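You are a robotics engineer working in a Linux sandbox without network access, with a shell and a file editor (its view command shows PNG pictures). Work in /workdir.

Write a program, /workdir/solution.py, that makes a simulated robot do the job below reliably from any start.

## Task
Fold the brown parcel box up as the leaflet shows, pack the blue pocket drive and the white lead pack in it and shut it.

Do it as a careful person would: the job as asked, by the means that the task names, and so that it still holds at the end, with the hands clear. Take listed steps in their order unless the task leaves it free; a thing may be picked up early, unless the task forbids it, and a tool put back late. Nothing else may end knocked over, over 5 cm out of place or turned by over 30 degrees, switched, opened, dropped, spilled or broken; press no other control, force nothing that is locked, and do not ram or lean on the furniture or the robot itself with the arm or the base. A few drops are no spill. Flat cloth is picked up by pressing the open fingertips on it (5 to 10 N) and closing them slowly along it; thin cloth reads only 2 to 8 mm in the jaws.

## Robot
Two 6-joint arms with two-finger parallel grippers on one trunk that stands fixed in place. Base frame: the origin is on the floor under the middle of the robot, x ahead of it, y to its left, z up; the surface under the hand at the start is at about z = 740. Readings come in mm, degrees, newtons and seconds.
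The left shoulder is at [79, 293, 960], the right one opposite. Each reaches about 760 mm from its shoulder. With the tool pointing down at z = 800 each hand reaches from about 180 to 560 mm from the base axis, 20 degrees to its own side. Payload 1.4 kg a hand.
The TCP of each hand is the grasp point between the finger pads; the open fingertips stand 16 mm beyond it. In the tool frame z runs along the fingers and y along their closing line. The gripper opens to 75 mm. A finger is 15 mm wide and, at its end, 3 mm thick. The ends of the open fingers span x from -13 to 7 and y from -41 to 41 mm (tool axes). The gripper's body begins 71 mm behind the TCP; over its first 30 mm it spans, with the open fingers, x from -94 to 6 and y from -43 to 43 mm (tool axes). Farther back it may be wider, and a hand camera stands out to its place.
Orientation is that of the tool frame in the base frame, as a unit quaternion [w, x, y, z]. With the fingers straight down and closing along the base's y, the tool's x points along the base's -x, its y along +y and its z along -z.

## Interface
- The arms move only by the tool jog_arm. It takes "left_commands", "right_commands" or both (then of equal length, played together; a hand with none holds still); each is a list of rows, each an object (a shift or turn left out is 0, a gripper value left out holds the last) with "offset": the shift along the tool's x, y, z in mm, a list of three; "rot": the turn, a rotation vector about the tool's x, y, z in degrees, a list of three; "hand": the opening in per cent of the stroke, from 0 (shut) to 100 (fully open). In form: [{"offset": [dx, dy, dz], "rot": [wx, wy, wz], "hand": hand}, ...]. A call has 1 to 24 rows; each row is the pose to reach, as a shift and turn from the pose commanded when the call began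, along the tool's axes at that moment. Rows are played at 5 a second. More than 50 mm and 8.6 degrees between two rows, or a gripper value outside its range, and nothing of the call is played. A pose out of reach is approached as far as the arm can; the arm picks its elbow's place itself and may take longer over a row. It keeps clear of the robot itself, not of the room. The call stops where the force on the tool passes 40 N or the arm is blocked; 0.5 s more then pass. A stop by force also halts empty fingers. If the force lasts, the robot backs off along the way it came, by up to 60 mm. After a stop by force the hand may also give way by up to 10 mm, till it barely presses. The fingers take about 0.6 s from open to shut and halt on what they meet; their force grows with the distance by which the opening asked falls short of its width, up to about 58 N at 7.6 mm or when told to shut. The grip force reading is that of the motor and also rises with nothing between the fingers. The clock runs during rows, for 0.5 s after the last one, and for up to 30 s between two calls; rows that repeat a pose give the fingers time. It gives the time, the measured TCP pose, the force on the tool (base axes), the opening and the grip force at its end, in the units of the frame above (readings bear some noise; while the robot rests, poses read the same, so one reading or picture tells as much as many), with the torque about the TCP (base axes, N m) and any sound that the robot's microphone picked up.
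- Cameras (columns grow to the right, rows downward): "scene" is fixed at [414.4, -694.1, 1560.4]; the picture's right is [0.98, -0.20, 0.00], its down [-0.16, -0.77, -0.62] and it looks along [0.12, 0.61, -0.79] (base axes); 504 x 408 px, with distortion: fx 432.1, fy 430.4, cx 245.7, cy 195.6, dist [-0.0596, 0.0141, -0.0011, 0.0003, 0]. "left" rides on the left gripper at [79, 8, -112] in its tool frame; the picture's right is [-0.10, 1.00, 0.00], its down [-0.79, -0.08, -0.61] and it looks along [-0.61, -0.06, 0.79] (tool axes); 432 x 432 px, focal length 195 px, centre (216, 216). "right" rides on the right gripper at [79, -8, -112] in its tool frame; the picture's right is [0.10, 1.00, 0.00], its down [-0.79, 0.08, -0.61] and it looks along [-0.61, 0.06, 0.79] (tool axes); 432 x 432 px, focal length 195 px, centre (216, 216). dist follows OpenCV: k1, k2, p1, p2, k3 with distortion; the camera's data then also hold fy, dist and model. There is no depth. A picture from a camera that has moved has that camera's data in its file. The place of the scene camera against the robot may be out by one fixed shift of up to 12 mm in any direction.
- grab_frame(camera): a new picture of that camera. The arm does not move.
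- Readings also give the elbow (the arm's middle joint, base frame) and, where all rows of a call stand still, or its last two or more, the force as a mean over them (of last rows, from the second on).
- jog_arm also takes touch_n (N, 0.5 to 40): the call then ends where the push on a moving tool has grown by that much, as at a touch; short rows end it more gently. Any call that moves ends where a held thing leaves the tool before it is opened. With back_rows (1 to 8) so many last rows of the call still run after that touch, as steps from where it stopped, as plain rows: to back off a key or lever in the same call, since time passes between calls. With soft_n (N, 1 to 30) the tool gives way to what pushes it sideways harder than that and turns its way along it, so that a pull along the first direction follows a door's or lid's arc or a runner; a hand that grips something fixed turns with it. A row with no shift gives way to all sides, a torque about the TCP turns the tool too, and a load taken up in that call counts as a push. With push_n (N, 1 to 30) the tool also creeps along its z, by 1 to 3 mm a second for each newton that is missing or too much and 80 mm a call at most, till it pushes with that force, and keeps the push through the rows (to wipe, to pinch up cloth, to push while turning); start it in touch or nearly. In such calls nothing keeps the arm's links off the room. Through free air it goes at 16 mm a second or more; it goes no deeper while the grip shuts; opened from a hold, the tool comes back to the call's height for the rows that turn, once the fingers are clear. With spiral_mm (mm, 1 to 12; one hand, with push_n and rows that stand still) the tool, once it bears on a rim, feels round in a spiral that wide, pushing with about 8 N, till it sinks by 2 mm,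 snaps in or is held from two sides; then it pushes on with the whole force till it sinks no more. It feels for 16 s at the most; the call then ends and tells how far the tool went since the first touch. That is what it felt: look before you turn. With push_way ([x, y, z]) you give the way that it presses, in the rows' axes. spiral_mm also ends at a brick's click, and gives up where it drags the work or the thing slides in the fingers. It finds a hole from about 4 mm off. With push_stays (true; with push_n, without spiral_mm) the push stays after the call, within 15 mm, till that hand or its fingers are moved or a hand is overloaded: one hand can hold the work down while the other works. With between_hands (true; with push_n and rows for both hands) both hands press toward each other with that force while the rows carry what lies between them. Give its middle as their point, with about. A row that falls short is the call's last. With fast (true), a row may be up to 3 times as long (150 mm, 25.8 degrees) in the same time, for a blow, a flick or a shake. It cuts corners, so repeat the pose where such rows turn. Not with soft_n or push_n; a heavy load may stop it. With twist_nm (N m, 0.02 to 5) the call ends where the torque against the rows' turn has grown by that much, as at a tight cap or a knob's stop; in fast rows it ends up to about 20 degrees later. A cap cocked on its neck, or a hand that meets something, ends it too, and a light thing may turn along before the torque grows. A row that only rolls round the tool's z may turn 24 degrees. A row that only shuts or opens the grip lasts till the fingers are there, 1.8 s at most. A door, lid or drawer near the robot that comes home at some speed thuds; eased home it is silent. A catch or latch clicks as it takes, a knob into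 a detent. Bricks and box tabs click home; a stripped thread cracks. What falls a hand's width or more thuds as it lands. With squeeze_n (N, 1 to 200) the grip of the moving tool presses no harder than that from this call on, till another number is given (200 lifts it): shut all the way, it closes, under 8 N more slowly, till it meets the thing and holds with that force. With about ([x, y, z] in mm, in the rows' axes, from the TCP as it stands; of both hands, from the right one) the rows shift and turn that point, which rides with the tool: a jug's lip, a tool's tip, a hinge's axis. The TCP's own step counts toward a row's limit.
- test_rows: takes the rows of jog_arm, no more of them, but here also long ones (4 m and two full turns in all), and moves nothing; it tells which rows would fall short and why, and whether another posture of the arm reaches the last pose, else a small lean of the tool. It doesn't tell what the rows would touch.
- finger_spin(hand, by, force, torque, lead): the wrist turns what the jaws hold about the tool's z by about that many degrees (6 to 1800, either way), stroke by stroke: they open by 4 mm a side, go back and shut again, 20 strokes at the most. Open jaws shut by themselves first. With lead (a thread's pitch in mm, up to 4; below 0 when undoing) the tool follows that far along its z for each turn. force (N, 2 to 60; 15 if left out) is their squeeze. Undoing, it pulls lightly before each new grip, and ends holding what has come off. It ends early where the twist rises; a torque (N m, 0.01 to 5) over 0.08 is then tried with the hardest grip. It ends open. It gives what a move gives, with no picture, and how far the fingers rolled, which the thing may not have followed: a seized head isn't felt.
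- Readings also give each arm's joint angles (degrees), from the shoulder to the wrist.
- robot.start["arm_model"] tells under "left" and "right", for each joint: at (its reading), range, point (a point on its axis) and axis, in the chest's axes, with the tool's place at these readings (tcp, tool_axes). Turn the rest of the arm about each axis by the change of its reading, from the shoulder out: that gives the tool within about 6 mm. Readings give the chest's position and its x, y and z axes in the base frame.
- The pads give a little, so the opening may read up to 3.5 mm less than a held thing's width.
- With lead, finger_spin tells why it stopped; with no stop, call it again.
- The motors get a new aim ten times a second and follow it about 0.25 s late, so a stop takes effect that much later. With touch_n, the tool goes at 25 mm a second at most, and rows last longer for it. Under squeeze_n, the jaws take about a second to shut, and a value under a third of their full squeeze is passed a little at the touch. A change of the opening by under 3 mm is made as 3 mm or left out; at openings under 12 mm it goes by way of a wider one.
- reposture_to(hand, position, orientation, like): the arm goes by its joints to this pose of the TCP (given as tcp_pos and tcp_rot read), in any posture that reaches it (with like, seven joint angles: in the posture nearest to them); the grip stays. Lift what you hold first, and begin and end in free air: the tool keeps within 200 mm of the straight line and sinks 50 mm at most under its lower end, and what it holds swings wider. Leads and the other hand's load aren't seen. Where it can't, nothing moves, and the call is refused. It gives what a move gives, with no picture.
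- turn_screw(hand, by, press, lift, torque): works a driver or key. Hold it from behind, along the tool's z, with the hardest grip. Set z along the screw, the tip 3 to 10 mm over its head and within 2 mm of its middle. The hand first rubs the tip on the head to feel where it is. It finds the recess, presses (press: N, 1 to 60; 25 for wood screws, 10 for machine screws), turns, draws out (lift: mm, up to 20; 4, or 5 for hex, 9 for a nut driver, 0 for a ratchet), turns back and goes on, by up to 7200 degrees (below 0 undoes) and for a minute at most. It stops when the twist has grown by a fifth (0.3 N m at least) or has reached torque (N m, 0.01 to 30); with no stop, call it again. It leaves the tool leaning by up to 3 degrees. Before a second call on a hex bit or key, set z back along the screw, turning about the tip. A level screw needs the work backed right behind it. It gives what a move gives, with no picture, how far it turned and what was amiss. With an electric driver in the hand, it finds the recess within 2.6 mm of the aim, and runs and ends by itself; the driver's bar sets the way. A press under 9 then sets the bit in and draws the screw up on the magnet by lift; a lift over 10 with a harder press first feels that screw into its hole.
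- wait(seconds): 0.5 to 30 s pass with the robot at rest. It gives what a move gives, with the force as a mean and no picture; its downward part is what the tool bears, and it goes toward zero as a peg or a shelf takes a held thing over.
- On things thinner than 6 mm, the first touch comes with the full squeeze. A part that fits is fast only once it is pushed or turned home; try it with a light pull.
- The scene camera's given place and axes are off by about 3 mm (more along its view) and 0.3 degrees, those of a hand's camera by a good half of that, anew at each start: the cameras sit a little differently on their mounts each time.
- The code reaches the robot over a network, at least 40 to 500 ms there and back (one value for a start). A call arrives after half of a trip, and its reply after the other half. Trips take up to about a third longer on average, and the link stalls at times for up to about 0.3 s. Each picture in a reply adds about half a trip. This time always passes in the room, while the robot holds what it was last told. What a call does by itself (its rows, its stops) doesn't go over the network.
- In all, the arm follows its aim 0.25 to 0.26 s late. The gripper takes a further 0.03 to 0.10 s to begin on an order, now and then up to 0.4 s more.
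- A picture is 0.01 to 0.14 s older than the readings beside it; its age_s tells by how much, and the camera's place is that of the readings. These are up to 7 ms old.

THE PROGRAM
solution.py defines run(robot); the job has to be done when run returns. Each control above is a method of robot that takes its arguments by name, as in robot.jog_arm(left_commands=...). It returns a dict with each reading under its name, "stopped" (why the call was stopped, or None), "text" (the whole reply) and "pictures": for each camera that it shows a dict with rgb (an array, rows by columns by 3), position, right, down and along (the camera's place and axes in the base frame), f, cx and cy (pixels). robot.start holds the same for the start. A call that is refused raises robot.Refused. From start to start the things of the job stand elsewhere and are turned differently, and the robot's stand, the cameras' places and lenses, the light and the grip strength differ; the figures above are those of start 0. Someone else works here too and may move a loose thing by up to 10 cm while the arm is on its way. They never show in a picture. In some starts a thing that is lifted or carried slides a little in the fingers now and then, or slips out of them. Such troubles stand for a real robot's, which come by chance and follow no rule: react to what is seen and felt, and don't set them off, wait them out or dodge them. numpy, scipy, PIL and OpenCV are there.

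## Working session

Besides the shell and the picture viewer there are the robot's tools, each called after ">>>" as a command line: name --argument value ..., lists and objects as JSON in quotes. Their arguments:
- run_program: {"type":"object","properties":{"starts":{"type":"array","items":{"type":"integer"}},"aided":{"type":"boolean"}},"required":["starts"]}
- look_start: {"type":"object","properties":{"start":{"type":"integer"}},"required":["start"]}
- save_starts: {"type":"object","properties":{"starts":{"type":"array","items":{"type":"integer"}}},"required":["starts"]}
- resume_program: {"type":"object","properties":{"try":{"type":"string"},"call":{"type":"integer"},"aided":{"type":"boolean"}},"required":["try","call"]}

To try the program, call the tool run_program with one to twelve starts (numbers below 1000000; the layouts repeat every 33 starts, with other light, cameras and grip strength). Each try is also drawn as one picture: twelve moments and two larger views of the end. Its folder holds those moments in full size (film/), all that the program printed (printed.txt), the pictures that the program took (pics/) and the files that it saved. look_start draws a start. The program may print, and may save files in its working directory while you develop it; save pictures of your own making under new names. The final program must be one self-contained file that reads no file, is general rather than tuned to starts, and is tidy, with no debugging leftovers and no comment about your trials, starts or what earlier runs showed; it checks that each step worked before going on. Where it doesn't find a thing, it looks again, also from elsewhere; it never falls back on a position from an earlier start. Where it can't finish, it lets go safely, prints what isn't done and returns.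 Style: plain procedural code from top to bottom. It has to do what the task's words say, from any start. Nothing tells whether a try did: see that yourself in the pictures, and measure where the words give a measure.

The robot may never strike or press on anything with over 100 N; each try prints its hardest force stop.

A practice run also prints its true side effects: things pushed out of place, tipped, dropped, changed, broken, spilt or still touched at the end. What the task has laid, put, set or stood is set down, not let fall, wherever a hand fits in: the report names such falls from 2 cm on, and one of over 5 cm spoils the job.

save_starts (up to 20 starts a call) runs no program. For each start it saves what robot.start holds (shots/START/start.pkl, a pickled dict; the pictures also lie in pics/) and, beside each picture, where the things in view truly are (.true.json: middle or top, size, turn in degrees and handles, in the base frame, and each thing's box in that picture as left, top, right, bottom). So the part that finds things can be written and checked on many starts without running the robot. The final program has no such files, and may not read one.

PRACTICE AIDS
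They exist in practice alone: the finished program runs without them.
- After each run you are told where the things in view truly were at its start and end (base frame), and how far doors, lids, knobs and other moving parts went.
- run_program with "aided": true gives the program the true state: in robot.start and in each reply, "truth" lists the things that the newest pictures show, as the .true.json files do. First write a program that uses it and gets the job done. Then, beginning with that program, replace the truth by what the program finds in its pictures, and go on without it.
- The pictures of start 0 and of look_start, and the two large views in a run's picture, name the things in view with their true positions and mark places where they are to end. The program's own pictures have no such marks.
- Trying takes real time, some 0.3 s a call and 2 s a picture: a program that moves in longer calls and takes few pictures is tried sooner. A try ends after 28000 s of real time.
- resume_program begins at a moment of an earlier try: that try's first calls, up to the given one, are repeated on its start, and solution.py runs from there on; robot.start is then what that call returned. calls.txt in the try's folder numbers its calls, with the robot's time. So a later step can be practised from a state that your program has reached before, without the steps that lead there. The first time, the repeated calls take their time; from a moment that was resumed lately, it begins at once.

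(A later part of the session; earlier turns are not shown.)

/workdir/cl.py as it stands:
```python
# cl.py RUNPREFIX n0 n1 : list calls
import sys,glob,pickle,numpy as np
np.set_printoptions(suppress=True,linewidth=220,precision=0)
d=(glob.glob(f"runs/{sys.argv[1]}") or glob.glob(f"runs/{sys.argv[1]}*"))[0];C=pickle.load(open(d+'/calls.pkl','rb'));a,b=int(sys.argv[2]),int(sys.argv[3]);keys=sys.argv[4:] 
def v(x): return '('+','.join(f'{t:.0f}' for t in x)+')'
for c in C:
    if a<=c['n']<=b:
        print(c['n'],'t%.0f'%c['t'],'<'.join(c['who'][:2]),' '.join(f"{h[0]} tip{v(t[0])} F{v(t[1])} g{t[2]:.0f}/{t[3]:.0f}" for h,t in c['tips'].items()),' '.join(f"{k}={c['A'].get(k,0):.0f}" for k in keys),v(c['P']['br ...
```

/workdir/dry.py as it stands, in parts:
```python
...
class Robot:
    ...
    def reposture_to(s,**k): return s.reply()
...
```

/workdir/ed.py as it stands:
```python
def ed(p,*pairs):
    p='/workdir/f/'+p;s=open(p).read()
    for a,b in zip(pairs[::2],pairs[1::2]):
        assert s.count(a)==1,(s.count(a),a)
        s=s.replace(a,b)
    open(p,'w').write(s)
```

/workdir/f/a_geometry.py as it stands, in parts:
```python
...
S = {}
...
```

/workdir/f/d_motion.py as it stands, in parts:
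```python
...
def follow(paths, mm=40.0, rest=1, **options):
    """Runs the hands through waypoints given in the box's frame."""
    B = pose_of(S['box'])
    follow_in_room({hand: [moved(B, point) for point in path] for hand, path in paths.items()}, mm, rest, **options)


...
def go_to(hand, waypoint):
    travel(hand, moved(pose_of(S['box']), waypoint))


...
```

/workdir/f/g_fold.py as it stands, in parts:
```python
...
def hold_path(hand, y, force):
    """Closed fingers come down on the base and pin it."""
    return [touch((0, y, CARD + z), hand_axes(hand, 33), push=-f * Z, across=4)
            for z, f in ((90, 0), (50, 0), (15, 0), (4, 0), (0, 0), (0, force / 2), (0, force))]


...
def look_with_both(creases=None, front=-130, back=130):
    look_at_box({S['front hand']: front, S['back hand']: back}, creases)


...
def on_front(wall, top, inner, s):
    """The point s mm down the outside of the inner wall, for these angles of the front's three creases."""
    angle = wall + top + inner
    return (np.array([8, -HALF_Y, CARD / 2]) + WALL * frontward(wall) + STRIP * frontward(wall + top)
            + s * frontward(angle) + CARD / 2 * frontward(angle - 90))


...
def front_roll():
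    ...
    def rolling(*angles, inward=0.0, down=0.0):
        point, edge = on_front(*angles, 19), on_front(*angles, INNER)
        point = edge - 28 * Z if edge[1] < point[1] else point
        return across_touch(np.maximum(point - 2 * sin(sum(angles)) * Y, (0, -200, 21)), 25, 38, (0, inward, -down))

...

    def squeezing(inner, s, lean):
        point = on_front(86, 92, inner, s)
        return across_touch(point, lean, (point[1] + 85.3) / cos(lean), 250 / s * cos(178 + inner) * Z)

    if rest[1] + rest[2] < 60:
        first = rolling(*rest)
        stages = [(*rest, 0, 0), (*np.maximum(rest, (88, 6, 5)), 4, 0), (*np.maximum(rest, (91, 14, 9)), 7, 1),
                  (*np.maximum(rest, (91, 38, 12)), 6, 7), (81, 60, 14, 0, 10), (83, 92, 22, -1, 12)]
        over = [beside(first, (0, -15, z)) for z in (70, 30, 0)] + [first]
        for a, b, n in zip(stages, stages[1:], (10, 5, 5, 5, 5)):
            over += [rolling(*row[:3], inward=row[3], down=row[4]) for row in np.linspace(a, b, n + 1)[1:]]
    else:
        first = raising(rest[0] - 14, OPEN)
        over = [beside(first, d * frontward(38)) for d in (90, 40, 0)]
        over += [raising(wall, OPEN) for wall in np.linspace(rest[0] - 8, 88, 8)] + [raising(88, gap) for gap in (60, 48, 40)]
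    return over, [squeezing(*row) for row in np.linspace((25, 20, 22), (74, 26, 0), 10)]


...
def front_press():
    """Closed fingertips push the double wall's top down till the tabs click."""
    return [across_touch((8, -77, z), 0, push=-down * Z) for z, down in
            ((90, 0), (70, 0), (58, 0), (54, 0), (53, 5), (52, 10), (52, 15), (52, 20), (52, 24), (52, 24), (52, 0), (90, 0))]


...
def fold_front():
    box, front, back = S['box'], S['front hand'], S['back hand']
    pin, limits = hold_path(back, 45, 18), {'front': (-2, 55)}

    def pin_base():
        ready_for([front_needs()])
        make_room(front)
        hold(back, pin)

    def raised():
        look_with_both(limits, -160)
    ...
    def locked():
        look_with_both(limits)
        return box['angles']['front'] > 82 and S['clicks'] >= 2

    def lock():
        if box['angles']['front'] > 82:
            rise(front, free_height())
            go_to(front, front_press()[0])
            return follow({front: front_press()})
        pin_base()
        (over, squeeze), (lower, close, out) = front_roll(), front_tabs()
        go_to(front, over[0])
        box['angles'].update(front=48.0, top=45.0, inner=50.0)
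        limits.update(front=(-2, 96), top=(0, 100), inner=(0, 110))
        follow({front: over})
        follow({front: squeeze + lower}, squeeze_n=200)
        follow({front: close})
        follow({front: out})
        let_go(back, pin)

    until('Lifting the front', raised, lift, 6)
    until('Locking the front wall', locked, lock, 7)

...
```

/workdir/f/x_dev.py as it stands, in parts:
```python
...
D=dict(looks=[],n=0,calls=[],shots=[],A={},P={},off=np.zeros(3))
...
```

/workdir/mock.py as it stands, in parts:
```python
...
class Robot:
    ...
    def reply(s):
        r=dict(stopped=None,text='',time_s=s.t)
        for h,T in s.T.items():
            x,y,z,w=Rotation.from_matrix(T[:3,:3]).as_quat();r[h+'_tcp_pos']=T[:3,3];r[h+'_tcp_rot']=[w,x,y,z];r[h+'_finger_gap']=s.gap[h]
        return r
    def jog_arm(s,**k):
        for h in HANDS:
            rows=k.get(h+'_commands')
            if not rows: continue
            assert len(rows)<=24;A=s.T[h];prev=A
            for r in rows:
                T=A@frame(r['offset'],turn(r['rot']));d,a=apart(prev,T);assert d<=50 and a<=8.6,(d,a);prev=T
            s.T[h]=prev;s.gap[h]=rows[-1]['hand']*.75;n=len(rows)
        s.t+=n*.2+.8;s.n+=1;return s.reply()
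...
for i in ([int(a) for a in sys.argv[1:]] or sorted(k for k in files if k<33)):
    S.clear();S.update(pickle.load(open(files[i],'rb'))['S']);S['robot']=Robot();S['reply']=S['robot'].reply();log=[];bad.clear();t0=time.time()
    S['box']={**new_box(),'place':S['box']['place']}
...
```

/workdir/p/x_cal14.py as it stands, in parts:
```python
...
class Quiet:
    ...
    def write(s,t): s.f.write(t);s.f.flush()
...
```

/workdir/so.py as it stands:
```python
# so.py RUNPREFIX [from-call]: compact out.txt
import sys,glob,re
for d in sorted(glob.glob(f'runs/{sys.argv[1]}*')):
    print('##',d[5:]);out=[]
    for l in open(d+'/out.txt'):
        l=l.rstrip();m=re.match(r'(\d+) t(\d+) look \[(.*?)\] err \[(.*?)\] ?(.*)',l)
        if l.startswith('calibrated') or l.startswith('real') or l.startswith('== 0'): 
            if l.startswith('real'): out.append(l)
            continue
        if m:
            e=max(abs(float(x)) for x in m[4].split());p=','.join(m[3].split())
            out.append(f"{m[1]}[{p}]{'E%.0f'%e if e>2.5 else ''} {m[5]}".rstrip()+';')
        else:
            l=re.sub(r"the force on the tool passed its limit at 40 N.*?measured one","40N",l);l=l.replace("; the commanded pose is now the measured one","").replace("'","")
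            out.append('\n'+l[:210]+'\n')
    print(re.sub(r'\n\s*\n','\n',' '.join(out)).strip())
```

```bash
cd /workdir
python3 - <<'E'
from ed import ed
ed('g_fold.py',"(*np.maximum(rest, (91, 38, 12)), 6, 7), (81, 60, 14, 0, 10), (83, 92, 22, -1, 12)]","(*np.maximum(rest, (91, 38, 12)), 5, 7), (90, 62, 14, 3, 10), (78, 80, 16, -3, 10), (81, 95, 24, -1, 12)]",
"(10, 5, 5, 5, 5)","(10, 5, 5, 5, 5, 5)","on_front(*angles, 19)","on_front(*angles, 21)","edge - 28 * Z","edge - 26 * Z","(25, 20, 22), (74","(28, 21, 22), (74")
E
python3 mk.py res=057_start14:4 stop=5 extra=e4
```

```text
resume 057_start14 call 308 t 675.9 ['308 676.2 s grab_frame\n']
```

>>> resume_program --try "057_start14" --call 308 --aided true

```text
start 14: the program ran to its end; ended at 741 s after 34 calls; force stops 0; side effects: none; picture: runs/067_start14/film.png
truly, at the start (base frame, mm): brown parcel box middle [457.0, -95.0, 741.0], turned -170.0 degrees; blue pocket drive middle [451.0, 251.0, 748.0], turned 68.0 degrees; brown parcel box inside top [458.0, -97.0, 743.0], turned -170.0 degrees; white lead pack middle [299.0, 215.0, 750.0], turned -19.0 degrees; brown parcel box right side middle [350.0, -114.0, 741.0], turned to 0.0 degrees (shut 90.0, open 0.0); brown parcel box right front ear middle [332.0, -8.0, 741.0], turned to -0.0 degrees (shut 90.0, open 0.0); brown parcel box front wall middle [439.0, 9.0, 741.0], turned to -0.0 degrees (shut 90.0, open 0.0); brown parcel box right back ear middle [368.0, -218.0, 741.0], turned to 0.0 degrees (shut 90.0, open 0.0); brown parcel box wall top middle [435.0, 37.0, 741.0], turned to -0.0 degrees (shut 90.0, open 0.0); brown parcel box inner wall middle [430.0, 64.0, 741.0], turned to 0.0 degrees (shut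 90.0, open 0.0); brown parcel box back wall middle [475.0, -200.0, 741.0], turned to -0.0 degrees (shut 90.0, open 0.0); brown parcel box left side middle [565.0, -77.0, 741.0], turned to 0.0 degrees (shut 90.0, open 0.0); brown parcel box left front ear middle [546.0, 29.0, 741.0], turned to -0.0 degrees (shut 90.0, open 0.0); brown parcel box right lid wing middle [396.0, -320.0, 741.0], turned to 0.0 degrees (shut 90.0, open 0.0); brown parcel box left back ear middle [582.0, -181.0, 741.0], turned to 0.0 degrees (shut 90.0, open 0.0); brown parcel box lid middle [493.0, -300.0, 741.0], turned to 0.0 degrees (shut 90.0, open 0.0)
truly, at the end (base frame, mm): brown parcel box middle [418.0, -92.0, 741.0], turned -173.0 degrees; blue pocket drive middle [451.0, 251.0, 748.0], turned 68.0 degrees; brown parcel box inside top [418.0, -94.0, 743.0], turned -173.0 degrees; white lead pack middle [299.0, 215.0, 750.0], turned -19.0 degrees; brown parcel box wall top middle [409.0, -14.0, 791.0], turned to 80.0 degrees (shut 90.0, open 0.0); brown parcel box left back ear middle [484.0, -167.0, 767.0], turned to 82.5 degrees (shut 90.0, open 0.0); brown parcel box right back ear middle [371.0, -182.0, 767.0], turned to 79.8 degrees (shut 90.0, open 0.0); brown parcel box front wall middle [408.0, -11.0, 766.0], turned to 89.5 degrees (shut 90.0, open 0.0); brown parcel box inner wall middle [409.0, -18.0, 768.0], turned to 99.1 degrees (shut 90.0, open 0.0); brown parcel box back wall middle [430.0, -198.0, 742.0], turned to 0.1 degrees (shut 90.0, open 0.0); brown parcel box right front ear middle [354.0, -21.0, 767.0], turned to 89.6 degrees (shut 90.0, open 0.0); brown parcel box left side middle [502.0, -82.0, 766.0], turned to 88.8 degrees (shut 90.0, open 0.0);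 brown parcel box right side middle [334.0, -102.0, 766.0], turned to 88.8 degrees (shut 90.0, open 0.0); brown parcel box left front ear middle [464.0, -8.0, 767.0], turned to 89.6 degrees (shut 90.0, open 0.0); brown parcel box lid middle [442.0, -298.0, 742.0], turned to -0.1 degrees (shut 90.0, open 0.0); brown parcel box left lid wing middle [540.0, -290.0, 742.0], turned to 0.2 degrees (shut 90.0, open 0.0)
truly, parts that move: brown parcel box right side turns from 90 (shut) to 0 (open) degrees: 0 at the start, 0 to 91.1 on the way, 88.8 at the end; brown parcel box right front ear turns from 90 (shut) to 0 (open) degrees: -0 at the start, -0 to 117.9 on the way, 89.6 at the end; brown parcel box front wall turns from 90 (shut) to 0 (open) degrees: -0 at the start, -0 to 94.7 on the way, 89.5 at the end; brown parcel box right back ear turns from 90 (shut) to 0 (open) degrees: 0 at the start, 0 to 79.8 on the way, 79.8 at the end; brown parcel box wall top turns from 90 (shut) to 0 (open) degrees: -0 at the start, -0 to 93.6 on the way, 80 at the end; brown parcel box inner wall turns from 90 (shut) to 0 (open) degrees: 0 at the start, 0 to 108.8 on the way, 99.1 at the end; brown parcel box back wall turns from 90 (shut) to 0 (open) degrees: -0 at the start, -0.1 to 0.2 on the way, 0.1 at the end; brown parcel box left side turns from 90 (shut) to 0 (open) degrees: 0 at the start, 0 to 91 on the way, 88.8 at the end
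```

```bash
cd /workdir; python3 so.py 067 | tail -4; python3 cl.py 067 325 400 front top inner side+ "front ear+" | cut -c1-200
```

```text
 313[413,-96,186] F=2(0); 
  !! 337 [chunks:1816, exp:1831] [heard: click, click]
FAILED end be+:80 be-:82 F90 fe+:90 fe-:90 I99 s+:89 s-:89 T80
 real 155
325 t708 chunks:1816<exp:1830 l tip(7,-94,73) F(4,-4,0) g38/0 front=91 top=6 inner=5 side+=79 front ear+=91 (418,-92,-173,1,0)
326 t710 chunks:1816<exp:1830 l tip(6,-81,73) F(1,-6,0) g38/0 front=94 top=13 inner=10 side+=78 front ear+=113 (418,-92,-173,1,0)
327 t712 chunks:1816<exp:1830 l tip(5,-72,64) F(4,-5,4) g38/0 front=95 top=31 inner=13 side+=78 front ear+=118 (418,-92,-173,1,0)
328 t714 chunks:1816<exp:1830 l tip(5,-68,52) F(1,-1,7) g38/2 front=93 top=55 inner=13 side+=80 front ear+=108 (418,-92,-173,1,0)
329 t716 chunks:1816<exp:1830 l tip(5,-87,41) F(-1,4,6) g38/3 front=70 top=94 inner=13 side+=90 front ear+=88 (418,-92,-173,1,0)
330 t718 chunks:1816<exp:1830 l tip(7,-84,38) F(0,-4,21) g38/3 front=71 top=91 inner=18 side+=90 front ear+=90 (418,-92,-173,1,0)
331 t720 chunks:1816<exp:1830 l tip(7,-77,37) F(-0,-5,18) g27/14 front=79 top=45 inner=82 side+=91 front ear+=92 (418,-92,-173,1,0)
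332 t722 chunks:1816<exp:1830 l tip(6,-75,25) F(3,-2,3) g20/2 front=88 top=71 inner=86 side+=89 front ear+=89 (418,-92,-173,1,0)
333 t723 chunks:1816<exp:1830 l tip(6,-76,25) F(2,-4,0) g16/2 front=89 top=76 inner=91 side+=89 front ear+=90 (418,-92,-173,1,0)
334 t725 chunks:1816<exp:1830 l tip(6,-70,6) F(3,-4,2) g26/1 front=88 top=78 inner=82 side+=88 front ear+=90 (418,-92,-173,1,0)
335 t726 chunks:1816<exp:1830 l tip(6,-69,8) F(1,-3,-3) g27/3 front=88 top=77 inner=82 side+=88 front ear+=90 (418,-92,-173,2,0)
336 t729 chunks:1816<exp:1831 l tip(5,-78,9) F(-4,4,-1) g9/17 front=90 top=71 inner=109 side+=88 front ear+=90 (418,-92,-173,1,0)
337 t732 chunks:1816<exp:1831 l tip(6,-77,8) F(1,-2,1) g9/16 front=90 top=80 inner=100 side+=89 front ear+=90 (418,-92,-173,1,0) heard: click, click
338 t734 chunks:1816<exp:1831 l tip(7,-69,11) F(3,-5,-0) g29/0 front=90 top=80 inner=99 side+=89 front ear+=90 (418,-93,-173,1,0)
339 t735 chunks:1816<exp:1831 l tip(8,-60,19) F(-1,2,-2) g52/0 front=90 top=80 inner=99 side+=89 front ear+=90 (418,-93,-173,1,0)
340 t737 chunks:1816<exp:1831 l tip(8,-56,34) F(-1,1,1) g75/0 front=90 top=80 inner=99 side+=89 front ear+=90 (418,-93,-173,1,0)
341 t739 chunks:1816<exp:1831 l tip(7,-126,113) F(-2,1,-1) g75/0 front=90 top=80 inner=99 side+=89 front ear+=90 (418,-93,-173,1,0)
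342 t741 let_go:1151<exp:1832 r tip(-1,40,97) F(-0,1,-0) g0/16 front=90 top=80 inner=99 side+=89 front ear+=90 (418,-92,-173,1,0)
```

```bash
cd /workdir
python3 - <<'E'
from ed import ed
ed('g_fold.py',"(78, 80, 16, -3, 10), (81, 95, 24, -1, 12)]","(81, 78, 15, -2, 9), (87, 90, 18, 1, 10)]",
"""        look_with_both(limits)
        return box['angles']['front'] > 82 and S['clicks'] >= 2
""","""        look_with_both(limits)
        return box['angles']['front'] > 82 and len(presses) >= (1 if S['clicks'] >= 2 else 3)
""","""            go_to(front, front_press()[0])
            return follow({front: front_press()})
""","""            go_to(front, front_press()[0])
            presses.append(front)
            return follow({front: front_press()})
""","pin, limits = hold_path(back, 45, 18), {'front': (-2, 55)}","pin, limits, presses = hold_path(back, 45, 18), {'front': (-2, 55)}, []",
"""        follow({front: out})
""","""        follow({front: out})
        if S['clicks']:
            box['angles'].update(front=90.0, top=88.0, inner=92.0)
            limits.clear()
""")
E
cat > f/x_e4.py <<'E'
_ft=front_tabs;D['skip']=True
def front_tabs():
    a,b,c=_ft()
    return (a,a[-1:],c[2:]) if D['skip'] else (a,b,c)
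_lg=let_go
def let_go(h,p):
    if S['box']['angles']['front']==48: D['skip']=False
    _lg(h,p)
E
python3 mk.py res=057_start14:4 extra=e4; sed -i "s/S\['robot'\]=Robot();/S['adrift']=set();S['robot']=Robot();/; s/if a\['front'\]==45: .*/if 'front' in c and a['front']<5: a['front']+=3 if a['front']<2 else 31\n    if a['front']==48: a.update(front=90,top=90,inner=90);S['clicks']=2/" mock.py; python3 mock.py 14 0
```

```text
resume 057_start14 call 308 t 675.9 ['308 676.2 s grab_frame\n']Traceback (most recent call last):
  File "/workdir/mock.py", line 63, in <module>
    log.append(f'|{k+1}');step()
                          ~~~~^^
  File "/workdir/f/z_run.py", line 31, in fold_sides
    fold_alone('side-', 81.5, 14)
    ~~~~~~~~~~^^^^^^^^^^^^^^^^^^^
  File "/workdir/f/g_fold.py", line 87, in fold_alone
    until(f'Folding the {name}', done, act, tries)
    ~~~~~^^^^^^^^^^^^^^^^^^^^^^^^^^^^^^^^^^^^^^^^^
  File "/workdir/f/d_motion.py", line 144, in until
    act()
    ~~~^^
  File "/workdir/f/g_fold.py", line 76, in act
    hand, side = ways[ready_for([{hand: sum(crease_stroke(name, side), [])} for hand, side in ways])]
                      ~~~~~~~~~^^^^^^^^^^^^^^^^^^^^^^^^^^^^^^^^^^^^^^^^^^^^^^^^^^^^^^^^^^^^^^^^^^^^^
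  File "/workdir/mock.py", line 51, in ready_for
    k=_rf(jobs);m=job_margins(S['box']['place'][None],jobs[k],S['items'])[0]
  File "/workdir/f/f_place.py", line 141, in ready_for
    look_at_box({hand: 90 * outward(hand)[1]})
    ~~~~~~~~~~~^^^^^^^^^^^^^^^^^^^^^^^^^^^^^^^
  File "/workdir/f/e_look.py", line 142, in look_at_box
    views = [view_of_box(hand, y) for hand, y in spots.items()]
             ~~~~~~~~~~~^^^^^^^^^
  File "/workdir/f/e_look.py", line 136, in view_of_box
    return view_from(hand, at(B, (0, y, 0)), B[:3, 1] * (1 if hand == S['back hand'] else -1), free_height())
  File "/workdir/f/e_look.py", line 22, in view_from
    travel(hand, options[np.minimum(margins, 4).argmax()])
    ~~~~~~^^^^^^^^^^^^^^^^^^^^^^^^^^^^^^^^^^^^^^^^^^^^^^^^
  File "/workdir/f/d_motion.py", line 74, in travel
    anchor(hand)
    ~~~~~~^^^^^^
  File "/workdir/f/d_motion.py", line 68, in anchor
    orientation=list(reply[hand + '_tcp_rot']), like=list(reply[hand + '_joint angles']))
                                                          ~~~~~^^^^^^^^^^^^^^^^^^^^^^^^
KeyError: 'right_joint angles'
```

```bash
cd /workdir; python3 - <<'E'
s=open('mock.py').read()
s=s.replace("r[h+'_finger_gap']=s.gap[h]","r[h+'_finger_gap']=s.gap[h];r[h+'_joint angles']=[0]*7;r[h+'_contact_force']=np.zeros(3);r[h+'_grasp_force']=0")
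s=s.replace("    def jog_arm(s,**k):","    def reposture_to(s,**k): s.t+=1;return s.reply()\n    def jog_arm(s,**k):")
open('mock.py','w').write(s)
E
python3 mock.py 14 0
```

```text
14 |1 home[388 -84 180] |2 drag_[402 -88 190] |3 |4 |5 |6 |7 carry[388 -72 180] move_[425 -76 0] move_[353 -76 0] |8 {'l:move_item:118<w:47<act:179': -2} t 841 pics 68 cpu 5
0 |1 home[388 -84 180] |2 drag_[386 -100 167] |3 carry[388 -84 180] |4 |5 |6 |7 move_[425 -88 0] pull_[563 136 115] move_[353 -88 0] |8 carry[388 -84 174]  t 853 pics 71 cpu 6
```

```bash
cd /workdir && ls && ls f && wc -l f/*.py
```

```text
__pycache__
b.sh
bd.sh
cal.pkl
cal1.py
cal2.py
cal3.py
cal4.py
chk.py
cl.py
col.py
dry.py
ed.py
f
geo.py
kin.py
last.sh
leaf.py
lib.py
lst.py
mk.py
mock.py
mont.py
o.sh
o2.sh
ov.py
p
pics
res.py
rs.sh
runs
shape.py
shots
so.py
solution.py
st.py
start0
t1.py
t2.py
t3.py
t4.py
t5.py
t6.py
tmpl.py
top.py
top2.py
tr.py
txt.py
v
vw.py
z1.py
z2.py
a_geometry.py
b_things.py
c_vision.py
d_motion.py
e_look.py
f_place.py
g_fold.py
h_items.py
x_dev.py
x_e1.py
x_e2.py
x_e3.py
x_e4.py
z_run.py
  224 f/a_geometry.py
  104 f/b_things.py
  198 f/c_vision.py
  148 f/d_motion.py
  210 f/e_look.py
  149 f/f_place.py
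  440 f/g_fold.py
  182 f/h_items.py
   84 f/x_dev.py
   12 f/x_e1.py
   25 f/x_e2.py
    3 f/x_e3.py
    8 f/x_e4.py
   58 f/z_run.py
 1845 total
```

>>> resume_program --try "057_start14" --call 308 --aided true

```text
start 14: the program ran to its end; ended at 1181 s after 229 calls; force stops 9, the hardest at 52 N; side effects: none; picture: runs/068_start14/film.png
truly, at the start (base frame, mm): brown parcel box middle [457.0, -95.0, 741.0], turned -170.0 degrees; blue pocket drive middle [451.0, 251.0, 748.0], turned 68.0 degrees; brown parcel box inside top [458.0, -97.0, 743.0], turned -170.0 degrees; white lead pack middle [299.0, 215.0, 750.0], turned -19.0 degrees; brown parcel box right side middle [350.0, -114.0, 741.0], turned to 0.0 degrees (shut 90.0, open 0.0); brown parcel box right front ear middle [332.0, -8.0, 741.0], turned to -0.0 degrees (shut 90.0, open 0.0); brown parcel box front wall middle [439.0, 9.0, 741.0], turned to -0.0 degrees (shut 90.0, open 0.0); brown parcel box right back ear middle [368.0, -218.0, 741.0], turned to 0.0 degrees (shut 90.0, open 0.0); brown parcel box wall top middle [435.0, 37.0, 741.0], turned to -0.0 degrees (shut 90.0, open 0.0); brown parcel box inner wall middle [430.0, 64.0, 741.0], turned to 0.0 degrees (shut 90.0, open 0.0); brown parcel box back wall middle [475.0, -200.0, 741.0], turned to -0.0 degrees (shut 90.0, open 0.0); brown parcel box left side middle [565.0, -77.0, 741.0], turned to 0.0 degrees (shut 90.0, open 0.0); brown parcel box left front ear middle [546.0, 29.0, 741.0], turned to -0.0 degrees (shut 90.0, open 0.0); brown parcel box right lid wing middle [396.0, -320.0, 741.0], turned to 0.0 degrees (shut 90.0, open 0.0); brown parcel box left back ear middle [582.0, -181.0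, 741.0], turned to 0.0 degrees (shut 90.0, open 0.0); brown parcel box lid middle [493.0, -300.0, 741.0], turned to 0.0 degrees (shut 90.0, open 0.0)
truly, at the end (base frame, mm): brown parcel box middle [372.0, -85.0, 742.0], turned 163.0 degrees; blue pocket drive middle [451.0, 251.0, 748.0], turned 68.0 degrees; brown parcel box inside top [371.0, -87.0, 743.0], turned 163.0 degrees; white lead pack middle [299.0, 215.0, 750.0], turned -19.0 degrees; brown parcel box lid flap middle [287.0, -368.0, 758.0], turned to 53.1 degrees (shut 90.0, open 0.0); brown parcel box lid middle [313.0, -284.0, 741.0], turned to 0.0 degrees (shut 90.0, open 0.0); brown parcel box left lid wing middle [393.0, -311.0, 759.0], turned to 72.4 degrees (shut 90.0, open 0.0); brown parcel box right lid wing middle [235.0, -264.0, 760.0], turned to 87.7 degrees (shut 90.0, open 0.0); brown parcel box back wall middle [342.0, -187.0, 742.0], turned to -0.0 degrees (shut 90.0, open 0.0); brown parcel box left back ear middle [403.0, -180.0, 767.0], turned to 81.8 degrees (shut 90.0, open 0.0); brown parcel box right back ear middle [293.0, -148.0, 766.0], turned to 79.3 degrees (shut 90.0, open 0.0); brown parcel box left side middle [453.0, -109.0, 766.0], turned to 88.7 degrees (shut 90.0, open 0.0); brown parcel box right side middle [291.0, -61.0, 766.0], turned to 89.7 degrees (shut 90.0, open 0.0); brown parcel box wall top middle [394.0, -10.0, 791.0], turned to 79.6 degrees (shut 90.0, open 0.0); brown parcel box inner wall middle [393.0, -13.0, 768.0], turned to 99.4 degrees (shut 90.0, open 0.0); brown parcel box front wall middle [395.0, -7.0, 766.0], turned to 89.5 degrees (shut 90.0, open 0.0)
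truly, parts that move: brown parcel box right side turns from 90 (shut) to 0 (open) degrees: 0 at the start, 0 to 90.1 on the way, 89.7 at the end; brown parcel box right front ear turns from 90 (shut) to 0 (open) degrees: -0 at the start, -0 to 117.2 on the way, 89.6 at the end; brown parcel box front wall turns from 90 (shut) to 0 (open) degrees: -0 at the start, -0 to 94.6 on the way, 89.5 at the end; brown parcel box right back ear turns from 90 (shut) to 0 (open) degrees: 0 at the start, 0 to 79.8 on the way, 79.3 at the end; brown parcel box wall top turns from 90 (shut) to 0 (open) degrees: -0 at the start, -0 to 92.6 on the way, 79.6 at the end; brown parcel box inner wall turns from 90 (shut) to 0 (open) degrees: 0 at the start, 0 to 110.6 on the way, 99.4 at the end; brown parcel box back wall turns from 90 (shut) to 0 (open) degrees: -0 at the start, -0.4 to 0.8 on the way, -0 at the end; brown parcel box left side turns from 90 (shut) to 0 (open) degrees: 0 at the start, 0 to 90.1 on the way, 88.7 at the end
```

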